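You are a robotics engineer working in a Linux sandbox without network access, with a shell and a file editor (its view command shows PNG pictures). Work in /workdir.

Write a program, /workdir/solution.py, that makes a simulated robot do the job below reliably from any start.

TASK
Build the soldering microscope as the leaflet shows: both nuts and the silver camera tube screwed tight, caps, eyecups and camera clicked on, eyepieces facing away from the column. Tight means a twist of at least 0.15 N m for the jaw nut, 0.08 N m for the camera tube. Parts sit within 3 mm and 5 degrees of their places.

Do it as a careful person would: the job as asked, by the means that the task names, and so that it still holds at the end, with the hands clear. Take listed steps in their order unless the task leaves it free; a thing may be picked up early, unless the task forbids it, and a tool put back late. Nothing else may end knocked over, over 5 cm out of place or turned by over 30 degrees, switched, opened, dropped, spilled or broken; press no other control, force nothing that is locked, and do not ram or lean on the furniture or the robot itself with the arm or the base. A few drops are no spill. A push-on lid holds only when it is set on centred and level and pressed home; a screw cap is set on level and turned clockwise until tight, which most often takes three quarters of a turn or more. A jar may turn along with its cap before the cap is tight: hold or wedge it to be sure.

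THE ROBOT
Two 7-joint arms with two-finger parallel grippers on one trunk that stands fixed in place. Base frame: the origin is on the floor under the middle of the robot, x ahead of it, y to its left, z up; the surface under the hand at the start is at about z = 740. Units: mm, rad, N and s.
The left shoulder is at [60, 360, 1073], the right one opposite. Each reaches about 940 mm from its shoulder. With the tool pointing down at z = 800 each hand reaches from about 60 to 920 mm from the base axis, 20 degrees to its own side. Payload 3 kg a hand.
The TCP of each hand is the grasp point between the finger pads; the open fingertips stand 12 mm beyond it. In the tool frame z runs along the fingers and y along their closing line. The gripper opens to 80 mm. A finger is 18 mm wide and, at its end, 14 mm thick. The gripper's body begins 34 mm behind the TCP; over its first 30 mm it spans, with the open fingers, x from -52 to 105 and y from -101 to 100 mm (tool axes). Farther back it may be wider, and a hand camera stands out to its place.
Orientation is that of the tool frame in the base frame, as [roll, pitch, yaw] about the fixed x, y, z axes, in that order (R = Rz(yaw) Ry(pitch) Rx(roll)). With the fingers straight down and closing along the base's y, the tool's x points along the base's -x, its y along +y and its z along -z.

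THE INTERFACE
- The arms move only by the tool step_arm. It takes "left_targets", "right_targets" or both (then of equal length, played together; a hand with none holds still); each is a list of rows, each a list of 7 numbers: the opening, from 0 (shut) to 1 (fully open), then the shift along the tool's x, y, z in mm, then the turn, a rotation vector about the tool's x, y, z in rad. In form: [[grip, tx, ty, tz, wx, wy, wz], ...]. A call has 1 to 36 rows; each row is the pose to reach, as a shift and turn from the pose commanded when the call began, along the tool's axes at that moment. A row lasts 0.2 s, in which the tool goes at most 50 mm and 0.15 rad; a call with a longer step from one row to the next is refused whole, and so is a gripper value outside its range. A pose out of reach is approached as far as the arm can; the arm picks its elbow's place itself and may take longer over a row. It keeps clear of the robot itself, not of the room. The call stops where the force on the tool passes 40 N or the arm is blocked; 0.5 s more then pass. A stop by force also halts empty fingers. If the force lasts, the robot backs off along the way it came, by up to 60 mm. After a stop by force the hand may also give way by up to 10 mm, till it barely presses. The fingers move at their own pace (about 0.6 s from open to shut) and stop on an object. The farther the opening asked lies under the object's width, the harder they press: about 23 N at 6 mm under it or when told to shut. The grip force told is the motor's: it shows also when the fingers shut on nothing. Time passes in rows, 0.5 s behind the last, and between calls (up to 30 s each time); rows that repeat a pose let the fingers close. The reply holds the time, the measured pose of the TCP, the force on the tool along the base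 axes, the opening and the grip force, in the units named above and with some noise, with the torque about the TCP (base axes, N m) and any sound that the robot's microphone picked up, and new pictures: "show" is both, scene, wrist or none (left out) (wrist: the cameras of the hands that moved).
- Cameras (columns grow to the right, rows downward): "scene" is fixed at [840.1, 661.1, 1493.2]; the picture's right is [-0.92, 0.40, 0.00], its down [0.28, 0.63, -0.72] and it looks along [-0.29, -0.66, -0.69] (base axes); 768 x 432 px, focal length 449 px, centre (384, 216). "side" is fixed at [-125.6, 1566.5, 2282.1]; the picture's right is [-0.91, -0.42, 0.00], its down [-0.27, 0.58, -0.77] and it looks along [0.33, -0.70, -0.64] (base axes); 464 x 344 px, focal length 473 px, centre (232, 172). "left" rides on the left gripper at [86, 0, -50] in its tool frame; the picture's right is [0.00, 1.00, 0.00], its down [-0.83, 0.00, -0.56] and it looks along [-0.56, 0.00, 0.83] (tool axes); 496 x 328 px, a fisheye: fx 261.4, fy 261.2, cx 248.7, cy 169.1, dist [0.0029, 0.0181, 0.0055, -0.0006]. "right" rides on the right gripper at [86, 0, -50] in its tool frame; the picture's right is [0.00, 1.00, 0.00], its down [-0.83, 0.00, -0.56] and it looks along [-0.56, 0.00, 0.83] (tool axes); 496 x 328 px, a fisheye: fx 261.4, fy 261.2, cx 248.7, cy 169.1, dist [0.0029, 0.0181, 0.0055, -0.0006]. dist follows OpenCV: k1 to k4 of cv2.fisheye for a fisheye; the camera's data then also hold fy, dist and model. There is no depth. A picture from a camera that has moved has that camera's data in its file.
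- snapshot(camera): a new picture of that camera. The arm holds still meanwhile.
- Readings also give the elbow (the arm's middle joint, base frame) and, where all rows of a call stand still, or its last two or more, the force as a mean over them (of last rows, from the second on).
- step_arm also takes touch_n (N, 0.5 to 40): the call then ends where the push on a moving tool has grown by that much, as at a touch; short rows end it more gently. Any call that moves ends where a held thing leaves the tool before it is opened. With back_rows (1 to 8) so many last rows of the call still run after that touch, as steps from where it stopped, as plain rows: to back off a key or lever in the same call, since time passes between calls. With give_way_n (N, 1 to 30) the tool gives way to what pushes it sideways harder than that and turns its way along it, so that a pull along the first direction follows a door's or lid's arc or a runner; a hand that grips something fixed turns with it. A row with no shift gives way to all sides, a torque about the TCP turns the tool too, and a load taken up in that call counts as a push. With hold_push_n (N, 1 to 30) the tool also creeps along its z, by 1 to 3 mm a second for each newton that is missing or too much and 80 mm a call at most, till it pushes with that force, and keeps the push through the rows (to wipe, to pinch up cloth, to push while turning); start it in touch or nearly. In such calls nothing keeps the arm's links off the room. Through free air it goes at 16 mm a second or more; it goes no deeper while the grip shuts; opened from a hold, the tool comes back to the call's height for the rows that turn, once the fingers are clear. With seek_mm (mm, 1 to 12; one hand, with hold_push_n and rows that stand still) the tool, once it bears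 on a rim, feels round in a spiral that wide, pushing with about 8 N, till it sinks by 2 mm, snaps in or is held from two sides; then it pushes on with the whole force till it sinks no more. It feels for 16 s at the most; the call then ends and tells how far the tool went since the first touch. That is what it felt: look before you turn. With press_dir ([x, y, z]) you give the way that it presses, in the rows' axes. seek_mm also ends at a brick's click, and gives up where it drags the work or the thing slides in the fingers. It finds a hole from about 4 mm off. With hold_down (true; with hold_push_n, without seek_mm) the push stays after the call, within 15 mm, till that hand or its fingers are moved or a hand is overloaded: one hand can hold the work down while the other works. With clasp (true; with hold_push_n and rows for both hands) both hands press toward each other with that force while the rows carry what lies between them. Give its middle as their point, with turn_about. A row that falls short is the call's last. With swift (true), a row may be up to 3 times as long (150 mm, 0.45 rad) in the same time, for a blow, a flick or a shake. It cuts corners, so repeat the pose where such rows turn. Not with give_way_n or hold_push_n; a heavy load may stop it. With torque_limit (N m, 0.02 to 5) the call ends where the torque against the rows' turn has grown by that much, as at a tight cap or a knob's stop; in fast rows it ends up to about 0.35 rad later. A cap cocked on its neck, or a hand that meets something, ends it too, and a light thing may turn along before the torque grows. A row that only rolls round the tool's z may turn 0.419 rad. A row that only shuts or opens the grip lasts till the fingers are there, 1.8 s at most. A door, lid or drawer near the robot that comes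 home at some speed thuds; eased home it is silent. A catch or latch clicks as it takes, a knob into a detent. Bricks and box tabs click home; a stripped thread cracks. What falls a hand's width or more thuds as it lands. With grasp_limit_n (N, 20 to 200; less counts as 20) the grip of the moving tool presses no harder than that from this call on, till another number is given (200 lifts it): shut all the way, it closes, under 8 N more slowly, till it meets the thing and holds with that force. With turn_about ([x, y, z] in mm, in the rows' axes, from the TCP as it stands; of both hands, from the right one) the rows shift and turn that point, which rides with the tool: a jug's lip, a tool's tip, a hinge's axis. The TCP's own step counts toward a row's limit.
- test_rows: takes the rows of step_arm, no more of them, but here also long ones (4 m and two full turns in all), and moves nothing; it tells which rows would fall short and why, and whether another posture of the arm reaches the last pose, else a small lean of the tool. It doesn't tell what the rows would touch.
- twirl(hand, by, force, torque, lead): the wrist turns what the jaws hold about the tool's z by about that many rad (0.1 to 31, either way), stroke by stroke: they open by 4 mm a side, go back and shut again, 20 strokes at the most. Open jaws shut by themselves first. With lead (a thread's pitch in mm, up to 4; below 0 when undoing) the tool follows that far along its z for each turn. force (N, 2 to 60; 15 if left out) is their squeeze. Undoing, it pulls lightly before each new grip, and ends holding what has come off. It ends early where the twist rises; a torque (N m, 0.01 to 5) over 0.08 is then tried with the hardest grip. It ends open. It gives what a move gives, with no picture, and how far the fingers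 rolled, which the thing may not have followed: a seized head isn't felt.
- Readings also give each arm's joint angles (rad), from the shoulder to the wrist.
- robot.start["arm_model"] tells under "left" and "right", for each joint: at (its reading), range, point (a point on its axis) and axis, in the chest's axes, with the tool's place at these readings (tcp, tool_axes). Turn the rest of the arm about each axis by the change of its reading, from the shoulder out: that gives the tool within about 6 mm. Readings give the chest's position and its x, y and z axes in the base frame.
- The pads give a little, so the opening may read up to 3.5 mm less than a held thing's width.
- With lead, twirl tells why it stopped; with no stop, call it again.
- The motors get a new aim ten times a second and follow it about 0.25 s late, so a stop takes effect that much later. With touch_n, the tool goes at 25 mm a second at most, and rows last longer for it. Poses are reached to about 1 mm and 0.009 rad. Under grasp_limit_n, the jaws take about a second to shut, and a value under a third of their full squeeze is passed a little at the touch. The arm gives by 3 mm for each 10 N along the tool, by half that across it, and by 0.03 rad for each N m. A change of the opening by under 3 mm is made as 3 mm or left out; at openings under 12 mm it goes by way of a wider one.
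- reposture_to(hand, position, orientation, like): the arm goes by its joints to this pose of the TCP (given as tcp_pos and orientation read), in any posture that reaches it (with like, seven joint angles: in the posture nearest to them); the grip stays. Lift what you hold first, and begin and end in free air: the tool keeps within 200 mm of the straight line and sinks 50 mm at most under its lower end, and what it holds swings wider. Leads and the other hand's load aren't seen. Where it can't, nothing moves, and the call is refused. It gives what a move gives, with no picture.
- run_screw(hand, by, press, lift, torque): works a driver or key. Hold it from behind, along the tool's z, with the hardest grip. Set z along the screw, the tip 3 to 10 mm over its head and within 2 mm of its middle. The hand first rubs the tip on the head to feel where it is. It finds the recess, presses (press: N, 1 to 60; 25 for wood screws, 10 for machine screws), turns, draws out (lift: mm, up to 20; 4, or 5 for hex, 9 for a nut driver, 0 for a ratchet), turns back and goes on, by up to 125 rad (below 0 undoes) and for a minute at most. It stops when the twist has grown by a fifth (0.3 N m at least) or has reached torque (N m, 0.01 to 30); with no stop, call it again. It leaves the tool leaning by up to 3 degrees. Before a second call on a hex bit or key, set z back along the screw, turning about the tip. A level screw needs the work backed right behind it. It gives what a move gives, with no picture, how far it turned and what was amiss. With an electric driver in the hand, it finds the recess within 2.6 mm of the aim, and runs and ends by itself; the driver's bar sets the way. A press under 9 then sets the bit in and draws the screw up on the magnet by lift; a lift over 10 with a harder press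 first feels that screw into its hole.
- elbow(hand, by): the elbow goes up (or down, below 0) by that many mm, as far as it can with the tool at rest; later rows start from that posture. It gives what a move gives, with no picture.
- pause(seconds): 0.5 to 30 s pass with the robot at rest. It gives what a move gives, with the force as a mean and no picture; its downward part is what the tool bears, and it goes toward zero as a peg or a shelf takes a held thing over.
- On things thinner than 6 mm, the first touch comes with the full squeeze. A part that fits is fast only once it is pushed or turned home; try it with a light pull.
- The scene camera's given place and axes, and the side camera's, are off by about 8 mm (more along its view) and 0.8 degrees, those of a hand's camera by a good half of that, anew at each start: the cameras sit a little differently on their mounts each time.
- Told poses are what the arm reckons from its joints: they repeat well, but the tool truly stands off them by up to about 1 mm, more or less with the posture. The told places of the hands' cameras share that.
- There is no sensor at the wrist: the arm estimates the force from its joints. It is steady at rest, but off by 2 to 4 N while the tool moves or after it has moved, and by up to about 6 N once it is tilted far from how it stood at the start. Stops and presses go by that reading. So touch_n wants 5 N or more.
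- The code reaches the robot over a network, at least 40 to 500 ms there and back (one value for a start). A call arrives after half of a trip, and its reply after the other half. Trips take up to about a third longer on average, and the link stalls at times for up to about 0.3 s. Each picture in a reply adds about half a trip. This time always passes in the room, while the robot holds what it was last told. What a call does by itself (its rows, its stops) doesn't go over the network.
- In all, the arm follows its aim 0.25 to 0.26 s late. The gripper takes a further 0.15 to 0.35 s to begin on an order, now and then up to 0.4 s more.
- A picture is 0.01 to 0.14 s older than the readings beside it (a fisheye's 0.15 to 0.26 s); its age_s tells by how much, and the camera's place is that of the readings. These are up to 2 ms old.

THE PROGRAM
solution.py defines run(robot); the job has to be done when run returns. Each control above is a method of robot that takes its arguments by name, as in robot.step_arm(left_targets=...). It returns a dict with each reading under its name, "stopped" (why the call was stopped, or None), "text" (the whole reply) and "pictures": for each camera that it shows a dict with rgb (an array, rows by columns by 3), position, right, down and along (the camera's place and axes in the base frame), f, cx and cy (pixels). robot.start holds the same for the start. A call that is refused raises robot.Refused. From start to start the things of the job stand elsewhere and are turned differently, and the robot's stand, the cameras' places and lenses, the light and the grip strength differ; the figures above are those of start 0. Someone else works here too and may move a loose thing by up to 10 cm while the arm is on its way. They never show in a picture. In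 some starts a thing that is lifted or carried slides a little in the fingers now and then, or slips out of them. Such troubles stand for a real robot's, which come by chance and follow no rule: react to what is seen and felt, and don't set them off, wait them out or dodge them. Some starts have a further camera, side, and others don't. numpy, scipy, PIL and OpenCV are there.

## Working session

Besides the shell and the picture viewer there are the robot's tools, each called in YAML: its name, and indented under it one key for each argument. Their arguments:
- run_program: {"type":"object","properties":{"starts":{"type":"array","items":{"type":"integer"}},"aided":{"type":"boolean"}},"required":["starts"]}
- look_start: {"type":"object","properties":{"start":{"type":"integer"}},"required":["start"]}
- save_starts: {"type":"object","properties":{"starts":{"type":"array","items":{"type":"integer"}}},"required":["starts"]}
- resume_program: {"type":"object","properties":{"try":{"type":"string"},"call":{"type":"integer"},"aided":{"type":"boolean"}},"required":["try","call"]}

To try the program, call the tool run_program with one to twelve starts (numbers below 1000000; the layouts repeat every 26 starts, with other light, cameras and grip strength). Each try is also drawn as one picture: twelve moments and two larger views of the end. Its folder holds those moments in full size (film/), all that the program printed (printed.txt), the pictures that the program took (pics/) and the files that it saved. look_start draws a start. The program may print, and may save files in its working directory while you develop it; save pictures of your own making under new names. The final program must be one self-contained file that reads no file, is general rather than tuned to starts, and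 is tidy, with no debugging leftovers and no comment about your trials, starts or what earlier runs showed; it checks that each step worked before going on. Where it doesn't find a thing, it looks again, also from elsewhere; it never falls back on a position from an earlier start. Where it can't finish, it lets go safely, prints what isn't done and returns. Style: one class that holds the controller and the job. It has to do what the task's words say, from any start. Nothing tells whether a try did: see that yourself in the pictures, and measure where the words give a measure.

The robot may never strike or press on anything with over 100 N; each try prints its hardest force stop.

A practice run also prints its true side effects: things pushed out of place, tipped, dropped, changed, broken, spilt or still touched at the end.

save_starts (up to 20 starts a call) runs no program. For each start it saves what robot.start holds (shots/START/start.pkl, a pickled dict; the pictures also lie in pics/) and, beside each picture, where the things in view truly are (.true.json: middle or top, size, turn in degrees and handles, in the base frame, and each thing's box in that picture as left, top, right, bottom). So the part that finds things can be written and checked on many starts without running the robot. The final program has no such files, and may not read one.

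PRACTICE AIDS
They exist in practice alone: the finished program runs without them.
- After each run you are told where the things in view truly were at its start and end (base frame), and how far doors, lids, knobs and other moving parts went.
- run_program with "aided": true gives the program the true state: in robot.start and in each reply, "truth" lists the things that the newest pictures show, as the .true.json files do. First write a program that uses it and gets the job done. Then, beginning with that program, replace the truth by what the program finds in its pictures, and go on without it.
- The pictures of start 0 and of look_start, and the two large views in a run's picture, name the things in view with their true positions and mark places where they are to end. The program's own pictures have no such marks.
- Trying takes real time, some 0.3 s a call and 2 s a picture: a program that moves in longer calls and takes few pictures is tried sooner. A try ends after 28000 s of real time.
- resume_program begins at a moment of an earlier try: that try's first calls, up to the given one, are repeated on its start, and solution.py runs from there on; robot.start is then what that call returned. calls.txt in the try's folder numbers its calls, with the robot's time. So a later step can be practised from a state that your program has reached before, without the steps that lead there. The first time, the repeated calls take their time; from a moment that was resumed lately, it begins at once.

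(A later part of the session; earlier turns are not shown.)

```bash
cd /workdir; cat dev/j1_core.py dev/j2_see.py dev/j6_job.py
```

```text
# ---------------------------------------------------------------- the controller and the job

class MicroscopeBuilder:
    """Drives the two arms and builds the microscope. A step that goes wrong raises RuntimeError."""

    def __init__(self, robot):
        self.robot = robot
        self.now, self.sounds = dict(robot.start), []
        self.arms, self.aim, self.opening, self.mount = {}, {}, {}, {}
        for hand in HANDS:
            arm = read_arm(robot.start["arm_model"][hand], robot.start["chest position"])
            arm.pedestal = solid("unknown", 90, 600, 1170, pose(*arm.point[0][:2]))
            arm.side = np.sign(arm.point[0][1])
            self.arms[hand] = arm
            self.aim[hand] = self.tool(hand)
            self.opening[hand] = FULLY_OPEN
            self.mount[hand] = inverse(self.tool(hand)) @ camera_pose(robot.start["pictures"][hand])
        self.held, self.stance = dict.fromkeys(HANDS), dict.fromkeys(HANDS)
        self.things, self.built, self.hints = [], {}, {kind: [] for kind in KIT}
        self.room, self.bounds = UNSEEN_ROOM, None
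        self.chance = np.random.default_rng(0)

    # ------------------------------------------------------------ readings and plain moves

    def call(self, control, **options):
        try:
            reply = getattr(self.robot, control)(**options)
        except self.robot.Refused as refusal:
            raise RuntimeError(f"{control} was refused: {refusal}") from refusal
        self.now.update(reply)
        self.sounds += [line for line in reply["text"].splitlines() if line.startswith("heard")]
        return reply

    def tool(self, hand):
        return pose(*self.now[hand + "_tcp_pos"], *self.now[hand + "_orientation"][::-1])

    def joints(self, hand):
        return np.array(self.now[hand + "_joint angles"], float)

    def glide(self, hand, goal=None, opening=None, step=40.0, rest=0, **options):
        """Sets the fingers, then moves the tool straight by so many mm a row. Tells whether it got there.

        Only a move that feels its way may stop short.
        """
        goal = self.aim[hand] if goal is None else goal
        wait = opening is not None
        if wait:
            self.opening[hand] = float(np.clip(opening, 0, FULLY_OPEN))
        while True:
            way = to_twist(inverse(self.aim[hand]) @ goal)
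            turn = 0.41 if abs(way[:5]).max() < 1e-6 else 0.12
            count = max(1, int(np.ceil(max(np.linalg.norm(way[:3]) / step, np.linalg.norm(way[3:]) / turn))))
            shares = np.minimum(np.arange(1 - wait, count + rest + 1) / count, 1)
            rows = [[self.opening[hand] / FULLY_OPEN, *(way * share).tolist()] for share in shares[:36]]
            reply = self.call("step_arm", **{hand + "_targets": rows}, **options)
            self.aim[hand] = rigid(self.aim[hand] @ from_twist(rows[-1][1:]))
            short = reply["stopped"] or "out of reach" in reply["text"]
            if short or "hold_push_n" in options:
                self.aim[hand] = self.tool(hand)
                if "left the tool" in reply["text"] or not ("touch_n" in options or "hold_push_n" in options):
                    raise RuntimeError(f"the {hand} hand stopped short: {reply['stopped'] or 'out of reach'}")
                return not short
            if len(shares) <= 36:
                return True
            wait = False

    def look(self, hand, goal=None):
        """Moves there and takes a picture with that hand's camera."""
        self.glide(hand, goal, rest=2, show="wrist")
        picture = self.now["pictures"].get(hand) or self.call("snapshot", camera=hand)["pictures"][hand]
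        tool = self.tool(hand)
        view = make_view(picture, tool @ self.mount[hand], hand,
                         placed(hand_solids(self.now[hand + "_grip_width"]), tool))
        view.tool = tool
        return view

    # ------------------------------------------------------------ moves through the room

    def scene(self, *without):
        """The solids of the room and of all things that are not in a hand."""
        skip = [*without, *self.held.values()]
        return join(self.room, *[solids_of(t) for t in self.things if not any(t is s for s in skip)])

    def obstacles(self, hand):
        """The scene, the other arm, and the space in which parts that are missing may stand."""
        other = HANDS[hand == "left"]
        centres = arm_balls(self.arms[other], self.joints(other))[0][0]
        return join(self.scene(), self.arms[other].pedestal, solid("unknown", 115, -110, 15, self.tool(other)),
                    *[solid("unknown", 0.9 * r, -r, r, pose(*c)) for c, r in zip(centres, BALL_RADII)],
                    *[layer(tops(ready_shape(kind)).max()) for kind in GRIPS if self.missing(kind)])

    def riding_points(self, hand):
        """Points on the hand and on what it holds, in the tool frame."""
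        points = list(hand_points(self.now[hand + "_grip_width"]))
        if self.held[hand]:
            points.append(apply(self.held[hand].in_hand, surface_points(SHAPES[self.held[hand].kind], 14)))
        return np.vstack(points)

    def posture(self, hand, T, scene, near=None, pull=0.03):
        """The cost and the joint angles of the best posture at a tool pose."""
        arm = self.arms[hand]
        Q = arm_postures(arm, T)
        if not len(Q):
            return np.inf, None
        near = self.joints(hand) if near is None else near
        costs = posture_costs(arm, Q) + pull * ((Q - near) ** 2).sum(1)
        best = np.argsort(costs)[:60]
        gaps = link_clearance(arm, Q[best], scene)[0]
        costs = np.where(gaps > 5, costs[best] + (np.maximum(55 - gaps, 0) / 30) ** 2, np.inf)
        return costs.min(), Q[best[costs.argmin()]]

    def lifted_postures(self, hand, q, scene):
        """Postures like this one, with the tool higher up and drawn in."""
        arm = self.arms[hand]
        T, found = arm_links(arm, q)[2][0], []
        inward = np.r_[unit(arm.point[0][:2] - T[:2, 3]), 0]
        for height in (900, 990, 1080, 1170, 1260):
            for draw in (0, 50, 120) if height > T[2, 3] + 30 else ():
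                cost, lifted = self.posture(hand, shifted(T, inward * draw + UP * (height - T[2, 3])), scene, q, 1.0)
                if cost < 5:
                    found.append(lifted)
                    break
        return found

    def stray_postures(self, hand, start, goal, scene, count):
        """Postures somewhere between two others, with the tool at chance places over the bench."""
        arm, found = self.arms[hand], []
        for share in self.chance.random(count):
            near = start + share * (goal - start)
            T = pose(yaw=self.chance.normal(0, 0.4)) @ arm_links(arm, near)[2][0]
            T[:3, 3] = self.chance.uniform((250, -400, 950), (700, 400, 1330))
            cost, q = self.posture(hand, T, scene, near, 0.3)
            if cost < 6:
                found.append(q)
        return found

    def route(self, hand, goal):
        """Postures by which the arm gets to the goal posture, clear of everything."""
        arm, points, start = self.arms[hand], self.riding_points(hand), self.joints(hand)
        scene = self.obstacles(hand)

        def gaps(Q):
            links, tools = link_clearance(arm, Q, scene)
            return np.minimum(links, carried_clearance(points, tools, join(scene, arm.pedestal))), tools[:, :3, 3]

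        def clear(a, b):
            along, path = gaps(np.linspace(a, b, 3 + int(abs(b - a).max() / 0.05)))
            wanted = np.minimum(*[along[end] - 3 + 0.25 * np.linalg.norm(path - path[end], axis=1) for end in (0, -1)])
            return (along >= np.minimum(wanted, 28)).all()

        if clear(start, goal):
            return [goal]
        nodes, tried = [start, goal], {(0, 1): False}
        more = self.lifted_postures(hand, start, scene) + self.lifted_postures(hand, goal, scene)
        for _ in range(6):
            nodes += [q for q in more if gaps(q)[0][0] > 18]
            lengths = np.linalg.norm(np.array(nodes)[:, None] - nodes, axis=2) + 0.3
            while True:
                for (i, j), is_clear in tried.items():
                    if not is_clear:
                        lengths[i, j] = lengths[j, i] = 0
                way = shortest_way(lengths)
                untried = [leg for leg in map(tuple, map(sorted, zip(way, way[1:]))) if leg not in tried]
                if not untried:
                    break
                tried[untried[0]] = clear(*[nodes[k] for k in untried[0]])
            if way:
                return [nodes[k] for k in way[1:]]
            more = self.stray_postures(hand, start, goal, scene, 20)
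        raise RuntimeError(f"no clear way for the {hand} arm")

    def travel(self, hand, T, q=None):
        """Takes the tool to a pose in free air, round whatever is in the way."""
        arm = self.arms[hand]
        if q is None:
            cost, q = self.posture(hand, T, self.obstacles(hand))
            if cost == np.inf:
                raise RuntimeError(f"the {hand} arm cannot reach there")
        for via in self.route(hand, q):
            self.stance[hand] = None
            for leg in straight_legs(arm, self.joints(hand), via):
                end = T if leg is q else arm_links(arm, leg)[2][0]
                angles = Rotation.from_matrix(end[:3, :3]).as_euler("xyz")
                reply = self.call("reposture_to", hand=hand, position=end[:3, 3].tolist(),
                                  orientation=angles.tolist(), like=leg.tolist())
                self.aim[hand] = self.tool(hand) if reply["stopped"] else end
                if reply["stopped"]:
                    raise RuntimeError(f"the {hand} arm was stopped: {reply['stopped']}")

    def park(self, hand):
        T = parking_pose(self.arms[hand])
        if np.linalg.norm(self.tool(hand)[:3, 3] - T[:3, 3]) > 20:
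            self.travel(hand, T)

    def make_way(self, hand):
        self.park(HANDS[hand == "left"])

    def reach_for(self, stance):
        """Takes a hand to where its straight way to a grasp begins."""
        hand = stance.hand
        self.make_way(hand)
        self.travel(hand, stance.high, stance.q)
        self.stance[hand] = stance
        if not self.held[hand]:
            self.opening[hand] = opening_for(stance.grip)

    def back_off(self, hand):
        """Draws a hand back along that straight way."""
        stance = self.stance[hand]
        way = unit(stance.way)
        left = (stance.high[:3, 3] - self.aim[hand][:3, 3]) @ way
        if left > 20:
            self.glide(hand, shifted(self.aim[hand], 15 * way), step=5)
        if left > 3:
            self.glide(hand, shifted(self.aim[hand], (stance.high[:3, 3] - self.aim[hand][:3, 3]) @ way * way))

    # ------------------------------------------------------------ finding things

    def look_from(self, hand, point, bearing, slant, distance):
        """A picture of a point from the nearest clear place in that direction, if there is one."""
        self.make_way(hand)
        scene, points = self.obstacles(hand), self.riding_points(hand)
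        back = -apply(pose(yaw=bearing, pitch=-slant), [0, 0, -1.0])
        for further in range(0, 240, 30):
            T = aimed_tool(self.mount[hand], point + back * (distance + further), bearing, slant)
            if carried_clearance(points, T[None], join(scene, self.arms[hand].pedestal))[0] > 30:
                cost, q = self.posture(hand, T, scene)
                if cost < 2.5:
                    self.travel(hand, T, q)
                    return [self.look(hand)]
        return []

    def overview(self, stray=0.0):
        """Pictures from high up that cover the bench, from places that stray so far from the usual."""
        views = []
        for hand in HANDS:
            side = self.arms[hand].side
            for x, y, bearing, slant in OVERVIEW:
                eye = np.r_[[x, y * side] + self.chance.uniform(-stray, stray, 2), 1130]
                views += self.look_from(hand, eye, bearing * side * DEG, slant * DEG, 0)
        return views

    def look_about(self, point):
        """Close pictures of a place from several sides."""
        views = []
        for hand in sorted(HANDS, key=lambda hand: np.linalg.norm(self.arms[hand].point[0] - point)):
            ahead = np.arctan2(*(point - self.arms[hand].point[0])[1::-1])
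            for turn, slant in ((-1.1, 0.5), (0, 0.15), (0, 0.7), (1.1, 0.5)) if len(views) < 3 else ():
                views += self.look_from(hand, point, ahead + turn, slant, 200)
        return views

    def calibrate(self, base, views):
        """Corrects each camera's mount, and the views, by how the base plate looks in them."""
        item = guess(SHAPES["base"], base.T, level_doubt(6, 0.04, 0.7))
        errors = fine_fit([item], views, self.scene(base), (5, 3, 1.5, 0.9), calibrate=True)
        base.T = item.T
        for hand in HANDS:
            self.mount[hand] = self.mount[hand] @ from_twist(errors[hand])
        for view in views:
            view.T = view.tool @ self.mount[view.hand]

    def missing(self, kind):
        return KIT[kind].count - sum(thing.kind == kind for thing in self.things)

    def add(self, kind, T):
        """A thing has a support once it is built on. One that only sits there has a way to be lifted."""
        thing = SimpleNamespace(kind=kind, T=T, rack=None, support=None, lift=None, fast=False)
        self.things.append(thing)
        return thing

    def forget(self, thing, place):
        """Takes a thing for missing, and notes where to look for it first."""
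        self.things = [other for other in self.things if other is not thing and other is not thing.rack]
        self.hints[thing.kind] = [np.r_[place[:2], TABLE_Z]]

    def find_base(self, views):
        """The base is found before the cameras are calibrated, so each trial fit calibrates them."""
        trials = []
        for T in likely_poses(SHAPES["base"], 1, views, self.bounds, {}, 3, self.room):
            for yaw in (0, PI):
                trials.append(guess(SHAPES["base"], T @ pose(yaw=yaw), level_doubt(6, 0.04, 0.7)))
                fine_fit(trials[-1:], best_views(views, T[:3, 3], 8), BENCH, (4, 2, 1), calibrate=True)
        best = max(trials, key=lambda item: item.support, default=None)
        if best is None or best.support < FAINT:
            raise RuntimeError("the base is not found")
        return self.add("base", best.T)

    def candidates(self, kind, views, bounds, maps):
        """Fits of a part at the likeliest places, each with the support for a pose that looks alike."""
        entry, shape, scene = KIT[kind], ready_shape(kind), self.scene()
        turns = entry.turns or int(entry.alike > 1)
        doubt = [4, 15, 0.5, 1e-4, 0.02, 0.02] if kind == "leaflet" else level_doubt(4, 0.1 if turns else 1e-4)
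        for T in likely_poses(shape, turns, views, bounds, maps, 4 + 3 * entry.count, scene):
            near = best_views(views, T[:3, 3] + 10 * UP, 6)
            poses = [T @ pose(yaw=2 * PI * k / entry.alike) for k in range(max(1, entry.alike // max(turns, 1)))]
            *rivals, best = sorted((fit(shape, turned, doubt, near, scene, turned) for turned in poses),
                                   key=lambda item: item.support)
            best.kind, best.rival = kind, rivals[-1].support if rivals else 0.0
            yield best

    def find(self, kinds, views, place=None):
        """Adds the missing things of these kinds that the views show clearly on the bench, all over
        it or round a place, and notes where others may lie."""
        bounds, maps = np.array(self.bounds), {}
        if place is not None:
            bounds = np.clip(np.repeat(place[:2], 2) + [-140, 140, -140, 140], bounds[[0, 0, 2, 2]], bounds[[1, 1, 3, 3]])
        items = [item for kind in filter(self.missing, kinds) for item in self.candidates(kind, views, bounds, maps)]
        hints = {kind: [] for kind in kinds}
        for item in sorted(items, key=lambda item: -item.support):
            kind, points = item.kind, apply(item.T, surface_points(item.shape[item.shape["drawn"]], 10))
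            if not self.missing(kind) or distances(join(*map(solids_of, self.things)), points).min() < -4:
                continue
            close = place is not None and np.linalg.norm(item.T[:3, 3] - place) < 40
            if item.support > CLEAR and (close or kind == "leaflet" or item.rival < 0.85 * item.support):
                thing = self.add(kind, item.T @ KIT[kind].rest)
                thing.rack = KIT[kind].rack and self.add(KIT[kind].rack, item.T)
            elif item.support > (HINT if place is None else FAINT) and not close:
                hints[kind].append(item.T[:3, 3])
        for kind in kinds:
            self.hints[kind] = hints[kind][:3] + self.hints[kind]

    def search(self, kind):
        """Looks for the missing parts of a kind: where they may lie, and then all over the bench."""
        for _ in range(10):
            if not self.missing(kind):
                self.hints[kind] = []
                return
            place = self.hints[kind].pop(0) if self.hints[kind] else None
            views = self.overview(40) if place is None else self.look_about(place)
            if views:
                self.find([kind], views, place)
        raise RuntimeError(f"a {kind} is not found")

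    def account_for_parts(self):
        for kinds in SEARCH_ORDER:
            for kind in kinds:
                self.search(kind)

    def survey(self):
        """Finds the bench, the base and the parts, and calibrates the hand cameras on the way."""
        views = self.overview(0 if self.bounds is None else 40)
        corner = bench_corner(views)
        x, y = corner[:2, 3]
        self.bounds = (x + 12, x + 650, y + 15, y + 1180)
        self.room, self.things = join(BENCH, placed(SURROUNDINGS, corner)), []
        base = self.built["base"] = self.find_base(views)
        self.calibrate(base, views)
        self.find(SEARCH_ORDER[0], views)
        self.find(["leaflet"], views)
        for hand in HANDS[::-1]:
            for bearing, slant in CALIBRATION:
                views += self.look_from(hand, apply(base.T, [10, 0, 25]),
                                        bearing * self.arms[hand].side * DEG, slant * DEG, 200)
        self.calibrate(base, views)
        for kinds in SEARCH_ORDER:
            self.find(kinds, views)

    # ------------------------------------------------------------ the job

    def recover(self):
        """Brings the hands into free air, and puts back what they hold."""
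        for hand in HANDS:
            thing, stance = self.held[hand], self.stance[hand]
            if thing and (not self.holds(hand) or "left the tool" in self.now["text"]):
                self.held[hand] = None
                self.forget(thing, self.tool(hand)[:3, 3])
            if stance:
                if not self.held[hand] and self.opening[hand] < opening_for(stance.grip):
                    self.glide(hand, opening=opening_for(stance.grip))
                self.back_off(hand)
            if self.held[hand]:
                self.set_down(thing.origin)

    def persist(self, action, *arguments):
        """Tries an action again and again, each time from a safe state."""
        for tries_left in range(5, -1, -1):
            try:
                self.recover()
                return action(*arguments)
            except RuntimeError as trouble:
                self.note("TROUBLE", trouble)
                if not tries_left:
                    raise

    def prepare(self, step):
        """A plan for a step. Till there is one, the part or its neighbours are set aside."""
        for _ in range(5):
            self.account_for_parts()
            goal = self.built[step.support].T @ step.seat
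            goals, axis = [goal @ turn for turn in symmetries(step.kind)], goal[:3, 2]
            things = self.loose(step.kind)
            things = [thing for thing in things if thing.lift is not None] or things
            for hover in (50, 27):
                plan = self.plan(things, goals, axis * (step.lead + hover))
                if plan:
                    return plan
            self.set_aside(things[0], goals, axis * (step.lead + hover))
        raise RuntimeError(f"no hand can bring the {step.name} to its place")

    def do(self, step):
        if step.name not in self.built:
            if step.kind in ("holder", "column", "arm", "head"):
                self.make_room()
            plan = self.prepare(step)
            self.pick(plan)
            self.put(plan, step)
        thing = self.built[step.name]
        if step.thread and not thing.fast:
            self.screw(step)
        if step.click and not thing.fast:
            self.push_home(step)
        if step.kind == "tube" or step is STEPS[-1]:
            self.locate_head(next(hand for hand in HANDS if self.stance[hand]))
            self.straighten_head()

    def build(self):
        done = 0
        try:
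            self.persist(self.survey)
            for step in STEPS:
                self.persist(self.do, step)
                done += 1
        except RuntimeError as trouble:
            print(f"Stopped, as {trouble}. Not done: {', '.join(step.name for step in STEPS[done:])}.")
        self.persist(self.rest)

    def rest(self):
        for hand in HANDS:
            self.park(hand)


def run(robot):
    MicroscopeBuilder(robot).build()
```

```bash
cd /workdir; cat dev/c5_parts.py dev/c8_plan.py dev/j3_plan.py
```

```text
# ---------------------------------------------------------------- the kit

SIDES = (-1, 1)
EYE_TUBES = [pose(-47.5, 31 * side, 116, pitch=-35 * DEG) for side in SIDES]
FLIPPED = pose(roll=PI)

SHAPES = {
    "base": join(
        solid("cream", (240, 170), 0, 17), solid("cream", (230, 160), 17, 20, drawn=False),
        solid("cream", (44.2, 44.2), 20, 70, pose(85), (21.3, 21.3)),
        *[solid("metal", 2.8, 20, 27.7, pose(-25, 68 * side)) for side in SIDES]),
    "holder": join(
        solid("blue", (153.7, 51.7), 0, 11.9), solid("blue", (63.5, 22), 11.9, 17.8),
        *[join(solid("blue", (28, 34.7), 11.9, 19.8, pose(45.75 * side)),
               solid("blue", (38.6, 3.6), 11.9, 21.5, pose(40.45 * side, 19.15)),
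               solid("blue", (38.6, 3.6), 11.9, 21.5, pose(40.45 * side, -19.15)),
               solid("metal", 3.0, 19.8, 35.5, pose(47 * side)),
               solid("black", 3.2, 11.9, 12, pose(68 * side))) for side in SIDES]),
    "board": join(solid("green", (61.8, 33.9), 0, 1.7), solid("metal", (24, 34), 1.7, 4.1)),
    "tray": join(
        solid("cyan", (61.4, 59.6), 0, 3),
        *[solid("cyan", (5.3, 53.3), 3, 11.9, pose(19 * side)) for side in SIDES]),
    "jaw": join(
        solid("metal", (23.7, 33.9), 0, 10, pose(-0.2)),
        solid("metal", (10.8, 33.9), -0.5, 0, pose(15.85, 0, 6.6, pitch=39 * DEG)),
        solid("black", 3.3, 10, 10.1)),
    "nut": solid("black", 11.8, 0, 14, bore=3.0),
    "column": solid("metal", (20, 20), 0, 200),
    "block": solid("foam", (64, 64), 0, 35, bore=(24.5, 24.5)),
    "sleeve": solid("black", 18.1, 0, 70, bore=14.4),
    "arm": join(
        solid("cream", (40.2, 40.2), 0, 58, bore=(22, 22)),
        solid("cream", (35.5, 35.7), 0.5, 43.5, pose(-37.85)),
        solid("cream", (25, 31.8), 0, 14.6, pose(-68.1)),
        solid("cream", 35.1, 0, 15.9, pose(-110), 27.1),
        *[solid("black", 13.6, 22, 36, pose(-39, 0, 28, roll=side * PI / 2)) for side in SIDES]),
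    "cap": solid("black", (27.6, 27.6), 0, 16),
    "ring": join(solid("white", 26.1, 0, 26.2, bore=21.2), solid("white", 29.55, 26.2, 37, bore=21.2)),
    "lens": join(
        solid("black", 20.1, 0, 18.2), solid("black", 25.8, 18.2, 29, bore=16.15),
        solid("red", 25.85, 21.3, 24.4, bore=25.0)),
    "head": join(
        solid("black", 15.5, 0, 22, drawn=False), solid("cream", 27.8, 22, 66.5),
        solid("black", 28.65, 36.4, 52.3), solid("cream", (64, 49.8), 64.4, 96.1, pose(5.1)),
        solid("metal", 8.9, 96.1, 96.5, pose(19.1)), solid("metal", 5.5, 96.5, 103, pose(19.1), drawn=False),
        *[join(solid("black", 14.8, -21.8, 0, tube, 12.3), solid("cream", 17.05, -49, -21.8, tube))
          for tube in EYE_TUBES]),
    "stand": solid("foam", 42.0, 0, 24, bore=18.0),
    "tube": join(
        solid("metal", 13.4, 0, 34.1), solid("black", 9.25, -0.2, 0),
        solid("black", 8.8, 34.1, 34.3), solid("black", 4.3, 40.7, 40.9),
        *[solid("black", 8.45 - 0.68 * k, 34.3 + k, 35.3 + k, drawn=False) for k in range(6)]),
    "camera": join(
        solid("black", 14.2, 0, 8.2, drawn=False), solid("red", 21.85, 8.2, 35.2),
        solid("red", 19.9, 35.2, 37.3), solid("black", 15.9, 37.3, 37.5)),
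    "eyepiece": join(
        solid("metal", 11.2, 0, 19.2), solid("black", 14.55, 19.2, 40),
        solid("black", 11.85, 40, 46.8), solid("glass", 8.8, 46.8, 47)),
    "cup": join(solid("black", 16.0, 0, 13.6, bore=12.6), solid("black", 17.95, 13.6, 16.6, bore=15.4)),
    "leaflet": join(solid("white", (2, 420), 0, 297, pose(1, pitch=29 * DEG)),
                    solid("unknown", (300, 400), 0, 12, pose(160), drawn=False)),
}


def part(count, turns, rest=np.eye(4), rack=None, alike=1):
    """How many there are, in how many turns it is the same (0 if round), how it lies ready on the
    bench and on what, and in how many turns it might be mistaken for itself."""
    return SimpleNamespace(count=count, turns=turns, rest=rest, rack=rack, alike=alike)


KIT = {
    "base": part(1, 1, alike=2), "leaflet": part(1, 1, alike=2), "holder": part(1, 2),
    "arm": part(1, 1), "head": part(1, 1, pose(z=4), "stand"), "column": part(1, 4, pose(z=5), "block"),
    "board": part(1, 2, pose(z=12), "tray", 4), "ring": part(1, 0), "lens": part(1, 0),
    "camera": part(1, 0), "sleeve": part(1, 0), "eyepiece": part(2, 0), "cup": part(2, 0),
    "cap": part(1, 4), "nut": part(2, 0), "jaw": part(2, 1, alike=4),
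    "tube": part(1, 0, pose(-17, 0, 13.4, pitch=PI / 2), alike=2),
}


def ready_shape(kind):
    """A part as it lies ready on the bench, with its rack."""
    entry = KIT[kind]
    return join(placed(SHAPES[kind], entry.rest), *([SHAPES[entry.rack]] if entry.rack else []))


def solids_of(thing):
    return placed(SHAPES[thing.kind], thing.T)


def symmetries(kind):
    count = KIT[kind].turns or 24
    return [pose(yaw=2 * PI * k / count) for k in range(count)]


def grips(width, z, floor, x=0.0, yaw=0.0, tilts=(0, 15, -15, 30, -30, 45, 60), cost=0.0):
    """Ways to hold a part of that width at (x, z), the fingertips staying above a floor.

    The tool leans about its closing line by each tilt; above 0 that raises the camera.
    """
    found = []
    for tilt in np.array(tilts) * DEG:
        height = max(z, floor + 12 * np.cos(tilt) + 9.3 * abs(np.sin(tilt)))
        T = pose(x, 0, height, yaw) @ TOOL_DOWN @ pose(pitch=tilt)
        found.append(SimpleNamespace(T=T, width=width, tilt=tilt, cost=cost, skew=0.0))
    return found


def both_ways(*place, yaw=0.0, **options):
    return grips(*place, yaw=yaw, **options) + grips(*place, yaw=yaw + PI, **options)


def or_askew(square):
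    """A light part may also be taken askew: the pads then turn it square."""
    return square + [SimpleNamespace(**vars(grip) | {"cost": 2.0, "skew": skew})
                     for grip in square for skew in (-0.2, 0.2)]


GRIPS = {
    "holder": (both_ways(51.7, 0, 1.5, 22) + both_ways(41.9, 0, 13, 31, cost=0.3)
               + both_ways(51.7, 0, 1.5, 46, cost=0.6)),
    "board": grips(33.9, 0, -4.2),
    "jaw": or_askew(both_ways(33.9, 0, 2.8)),
    "nut": grips(23.6, 0, 1.8),
    "column": grips(20, 183, 0),
    "sleeve": grips(36.2, 58, 0, tilts=(0, 30, 45, 70, 80, 90)),
    "arm": both_ways(40.2, 53, 0) + both_ways(31.8, 0, 1.5, -66, cost=0.5),
    "cap": or_askew(grips(27.6, 0, 1.8)),
    "ring": grips(59.1, 0, 27.3),
    "lens": grips(51.7, 0, 19.8),
    "head": both_ways(50, 85, 0, 8),
    "tube": (grips(26.8, 27, 0, tilts=(0, 15, -15, 30, -30))
             + grips(26.8, 21, 0, 3.5, tilts=(45, 60, 75, 90, 105, 120))
             + grips(26.8, 21, 0, -3.5, tilts=(-45, -60, -75, -90))),
    "camera": grips(43.7, 27, 0),
    "eyepiece": grips(29.1, 34, 0),
    "cup": grips(35.9, 0, 3.0) + grips(35.9, 20, 0, tilts=(52,)),
}

# Ways to set the fingertips on top of a part.
PUSHES = {kind: grips(width, 0, top, tilts=(0, 15, -15, 30, 52))
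          for kind, width, top in (("cap", -8, 16), ("camera", 2, 37.5), ("cup", 12, 16.6))}


def step(name, support, seat, lead, thread=0.0, torque=0.0, click=False):
    """A part goes to a seat on its support along its own z. It meets the support lead mm before
    the seat. Over the last mm of thread it is screwed, till it takes that torque."""
    return SimpleNamespace(name=name, kind=name.split()[-1], support=support, seat=seat, lead=lead,
                           thread=thread, torque=torque, click=click)


STEPS = [
    step("holder", "base", pose(-25, 0, 20, PI / 2), 8),
    step("board", "holder", pose(z=17.8), 4),
    step("first jaw", "holder", pose(-47, 0, 19.8), 15.7),
    step("second jaw", "holder", pose(47, 0, 19.8, PI), 15.7),
    step("first nut", "holder", pose(-47, 0, 29.8), 5.7, thread=5.7, torque=0.15),
    step("second nut", "holder", pose(47, 0, 29.8), 5.7, thread=5.7, torque=0.15),
    step("column", "base", pose(85, 0, 20), 50),
    step("sleeve", "column", pose(z=50), 150),
    step("arm", "column", pose(z=120), 80),
    step("cap", "column", pose(z=188), 12, click=True),
    step("ring", "arm", pose(-110, 0, -10.3), 26.2),
    step("lens", "ring", pose(z=18.8), 18.2),
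    step("head", "lens", pose(z=7), 22),
    step("tube", "head", pose(19.1, 0, 96.1), 7, thread=3.0, torque=0.08),
    step("camera", "tube", pose(z=34.1), 7, click=True),
    step("first eyepiece", "head", EYE_TUBES[0] @ pose(z=-19.2), 19.2),
    step("second eyepiece", "head", EYE_TUBES[1] @ pose(z=-19.2), 19.2),
    step("first cup", "first eyepiece", pose(z=40), 6.8, click=True),
    step("second cup", "second eyepiece", pose(z=40), 6.8, click=True),
]


def microscope(base):
    """The solids of the base at this pose and of each step's part on it."""
    poses = {"base": base}
    for entry in STEPS:
        poses[entry.name] = poses[entry.support] @ entry.seat
    return [placed(SHAPES[name.split()[-1]], T) for name, T in poses.items()]


# ---------------------------------------------------------------- the room

FULLY_OPEN = 80.0
UP = np.array([0.0, 0.0, 1.0])
BENCH = solid("bench", (3000, 3000), TABLE_Z - 100, TABLE_Z, drawn=False)


def keep_out(x0, x1, y0, y1, height):
    return solid("unknown", (x1 - x0, y1 - y0), 0, height, pose((x0 + x1) / 2, (y0 + y1) / 2), drawn=False)


def layer(height):
    """The space over the bench up to a height."""
    return placed(keep_out(200, 1700, -1500, 1500, height), pose(z=TABLE_Z))


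UNSEEN_ROOM = join(BENCH, layer(245), placed(keep_out(-1500, 1500, -640, -540, 1300), pose(z=TABLE_Z)))

# The walls and the other work on the bench, from the bench's near right corner.
SURROUNDINGS = join(keep_out(-1000, 2000, -110, -5, 1300), keep_out(705, 800, -100, 2000, 1300),
                    keep_out(330, 700, 1085, 2000, 400), keep_out(0, 330, 1095, 2000, 30))


# ---------------------------------------------------------------- postures

def posture_costs(arm, Q):
    """How awkward postures are: near a joint's stop, stretched, or with the elbow out or down."""
    points, axes, _ = arm_links(arm, Q)
    room = np.minimum(Q - arm.limits[:, 0], arm.limits[:, 1] - Q)
    return (12 * (np.maximum(0.45 - room, 0) ** 2).sum(1) + 6 * np.maximum(1.15 - Q[:, 3], 0) ** 2
            + 2 * axes[:, 3, 2] ** 2 + 0.05 * (Q[:, [2, 4]] ** 2).sum(1)
            + 3 * (points[:, 3, 2] < points[:, 4, 2] - 150))


def link_clearance(arm, Q, scene):
    """The least gap between the links and the scene or the arm's own pedestal, and the tool poses."""
    centres, tools = arm_balls(arm, Q)
    gaps = (distances(scene, centres) - BALL_RADII).min(1)
    own = (distances(arm.pedestal, centres[:, 5:]) - BALL_RADII[5:]).min(1)
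    return np.minimum(gaps, own + 15), tools


def carried_clearance(points, tools, scene):
    """The least gap between the scene and points that ride with the tool, for each tool pose."""
    return distances(scene, points @ tools[:, :3, :3].transpose(0, 2, 1) + tools[:, None, :3, 3]).min(1)


def straight_legs(arm, start, end):
    """Postures that split a joint move so that the tool keeps near a straight line on each leg."""
    share = np.linspace(0, 1, 9)[:, None]
    path = arm_links(arm, start + share * (end - start))[2][:, :3, 3]
    bulge = np.linalg.norm(path - path[0] - share * (path[-1] - path[0]), axis=1).max()
    if bulge < 130 and path[:, 2].min() > min(path[0, 2], path[-1, 2]) - 30:
        return [end]
    middle = (start + end) / 2
    return straight_legs(arm, start, middle) + straight_legs(arm, middle, end)


def shortest_way(lengths):
    """The nodes from the first to the second of a graph (0 is no link), or none."""
    before = csgraph.dijkstra(lengths, indices=1, return_predecessors=True)[1]
    way = [0] if before[0] >= 0 else []
    while way and way[-1] != 1:
        way.append(int(before[way[-1]]))
    return way


def aimed_tool(mount, eye, bearing, slant):
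    """The tool pose that has its camera at the eye, looking along a bearing at a slant from below."""
    camera = pose(*eye, bearing) @ pose(pitch=-slant) @ pose(yaw=PI / 2, roll=PI)
    return camera @ inverse(mount)


def opening_for(grip):
    return min(grip.width + 2 * JAW_PLAY, FULLY_OPEN)


def parking_pose(arm):
    return pose(330, 20 + 390 * arm.side, 1300) @ TOOL_DOWN


# Places of a hand camera over the left half of the bench: x, y, bearing and slant in degrees.
OVERVIEW = [(330, 330, 0, 15), (330, 90, 0, 15), (480, 60, -30, 5), (470, 200, -80, 12),
            (660, 90, 15, 28), (640, 330, 0, 28), (640, 260, 85, 15), (430, 290, 45, 18)]

# Bearings and slants in degrees from which the left camera sees the base to be calibrated.
CALIBRATION = [(-90, 35), (-20, 10), (-20, 48), (60, 35)]

HOVER = 70.0    # How far over a grasp or a seat's mouth the hand looks first.
JAW_PLAY = 5.0    # The gap between each open finger and the part.
SQUEEZE = 8.0    # How far under a part's width the fingers are told to shut.
GIVE = 0.3    # By how many mm the arm gives for each newton.
MOST_AWKWARD = 9.0    # The highest cost of a grasp that is still used.

    # ------------------------------------------------------------ choosing a grasp

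    def stances(self, hand, grip, poses, way, scene):
        """The cheapest of the part's poses for a hand with that grip, which comes and goes by a way."""
        body, fingers = hand_points(opening_for(grip))
        scene_now = join(scene, self.arms[hand].pedestal)
        best = SimpleNamespace(cost=np.inf)
        for T in poses:
            tool = T @ grip.T
            path = np.array([shifted(tool, way * share) for share in (0, 0.07, 0.2, 0.45, 0.7, 1)])
            if tool[2, 2] > 0.3 or not len(arm_postures(self.arms[hand], tool, 0.1)):
                continue
            body_gap = carried_clearance(body, path, scene_now).min()
            finger_gap = carried_clearance(fingers, path[:4], scene_now).min()
            cost = (max(22 - body_gap, 0) ** 2 / 150 + max(5 - finger_gap, 0) ** 2 / 15
                    + 0.75 * angle_between(way, -tool[:3, 2]) ** 2)
            if body_gap < 2.5 or finger_gap < 0.5 or cost > best.cost:
                continue
            low_cost, low = self.posture(hand, tool, scene, pull=0.02)
            if cost + low_cost < best.cost:
                high_cost, high = self.posture(hand, path[-1], scene, low, 1.0)
                cost += max(low_cost, (low_cost + high_cost) / 2)
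                if cost < best.cost:
                    best = SimpleNamespace(cost=cost, hand=hand, grip=grip, T=T, way=way, high=path[-1], q=high)
        return best

    def best_stance(self, options, poses, way, scene):
        """The cheapest hand and grip for a part that stays where it is."""
        return min((self.stances(hand, grip, poses, way, scene) for grip in options for hand in HANDS),
                   key=lambda stance: stance.cost)

    def plan(self, things, goals, way, away=()):
        """The cheapest choice of a thing, a hand and a grip to take it to one of the goal poses, if
        there is one with some other things out of the way."""
        best = SimpleNamespace(cost=MOST_AWKWARD, thing=None)
        for thing in things:
            scene, lift = self.scene(thing, *away), HOVER * UP if thing.lift is None else thing.lift
            for grip in sorted(GRIPS[thing.kind], key=lambda grip: grip.cost + grip.tilt ** 2):
                starts = [thing.T @ pose(yaw=grip.skew) @ turn for turn in symmetries(thing.kind)]
                for hand in HANDS if grip.cost + 0.4 < best.cost else ():
                    take = self.stances(hand, grip, starts, lift, scene)
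                    if grip.cost + take.cost < best.cost:
                        put = self.stances(hand, grip, goals, way, scene)
                        cost = grip.cost + take.cost + put.cost
                        if cost < best.cost:
                            best = SimpleNamespace(cost=cost, thing=thing, take=take, put=put)
        return best if best.thing else None

    def roomy_places(self, thing):
        """The places on the bench where a hand has most room, also once the microscope stands."""
        grid = bench_grid((self.bounds[0] + 45, 760, -400, 400), 15).reshape(-1, 3)
        scene = join(self.scene(thing)[1:], *microscope(self.built["base"].T))
        room = np.minimum(distances(scene, grid + 5 * UP) + 65,
                          distances(scene[tops(scene) > TABLE_Z + 36], grid + 36 * UP)).clip(0, 140)
        room -= 0.1 * abs(grid[:, 0] - 560) + 0.03 * np.linalg.norm(grid - thing.T[:3, 3], axis=1)
        for _ in range(5):
            place = grid[room.argmax()]
            room[np.linalg.norm(grid - place, axis=1) < 70] = -1e3
            yield place

    def plan_aside(self, thing, away=(), goals=None, way=None):
        """A plan that takes a part to a roomy place, and to one from where it can go on to the goals."""
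        entry, scene = KIT[thing.kind], self.scene(thing)[1:]
        is_round = entry.turns == 0 and entry.alike == 1
        for place in () if entry.rack else self.roomy_places(thing):
            rests = []
            for yaw in [0] if is_round else np.arange(0, 2 * PI / max(entry.turns, 1), PI / 4):
                there = SimpleNamespace(kind=thing.kind, T=pose(*place, yaw) @ entry.rest, lift=None)
                if (distances(scene, surface_points(solids_of(there), 15)).min() > 20
                        and (goals is None or self.plan([there], goals, way, [thing]))):
                    rests += [there.T @ turn for turn in symmetries(thing.kind)]
            plan = rests and self.plan([thing], rests, HOVER * UP, away)
            if plan:
                return plan

    def loose(self, kind=None):
        return [thing for thing in self.things
                if thing.kind in GRIPS and thing.support is None and kind in (None, thing.kind)]

    def set_aside(self, thing, goals=None, way=None, keep=()):
        """Moves a part to a roomy place, or else the neighbour that is in the way of it."""
        def gap(other):
            return distances(solids_of(other), thing.T[:3, 3])

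        keep = [thing, *keep]
        neighbours = sorted((other for other in self.loose() if not other.rack and gap(other) < 170
                             and not any(other is kept for kept in keep)), key=gap)
        plan = self.plan_aside(thing, (), goals, way)
        if plan:
            self.pick(plan)
            return self.set_down(plan.put)
        for count, neighbour in enumerate(neighbours, 1):
            away = neighbours[:count]
            if goals and self.plan([thing], goals, way, away) or self.plan_aside(thing, away, goals, way):
                return self.set_aside(neighbour, keep=keep)
        raise RuntimeError(f"no hand can get at the {thing.kind}")

    def cost_by_then(self, thing, step):
        """How awkward a loose part will be to take at its step, if the microscope is near it by then."""
        before = STEPS[:STEPS.index(step)]
        grown = join(*microscope(self.built["base"].T)[:len(before) + 1])
        if thing.rack or distances(grown, thing.T[:3, 3]) > 220:
            return 0.0
        gone = [other for earlier in before for other in self.loose(earlier.kind)]
        scene, cost = join(self.scene(thing, *gone), grown), np.inf
        for grip, hand in product(GRIPS[thing.kind], HANDS):
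            if cost > 3:
                starts = [thing.T @ pose(yaw=grip.skew) @ turn for turn in symmetries(thing.kind)]
                cost = min(cost, grip.cost + self.stances(hand, grip, starts, HOVER * UP, scene).cost)
        return cost

    def make_room(self):
        """Sets aside the parts that will be hard to take once the microscope has grown."""
        for step in STEPS:
            self.account_for_parts()
            for thing in self.loose(step.kind):
                cost = self.cost_by_then(thing, step)
                plan = cost > 3 and self.plan_aside(thing)
                if plan and plan.cost < cost - 1:
                    self.pick(plan)
                    self.set_down(plan.put)
```

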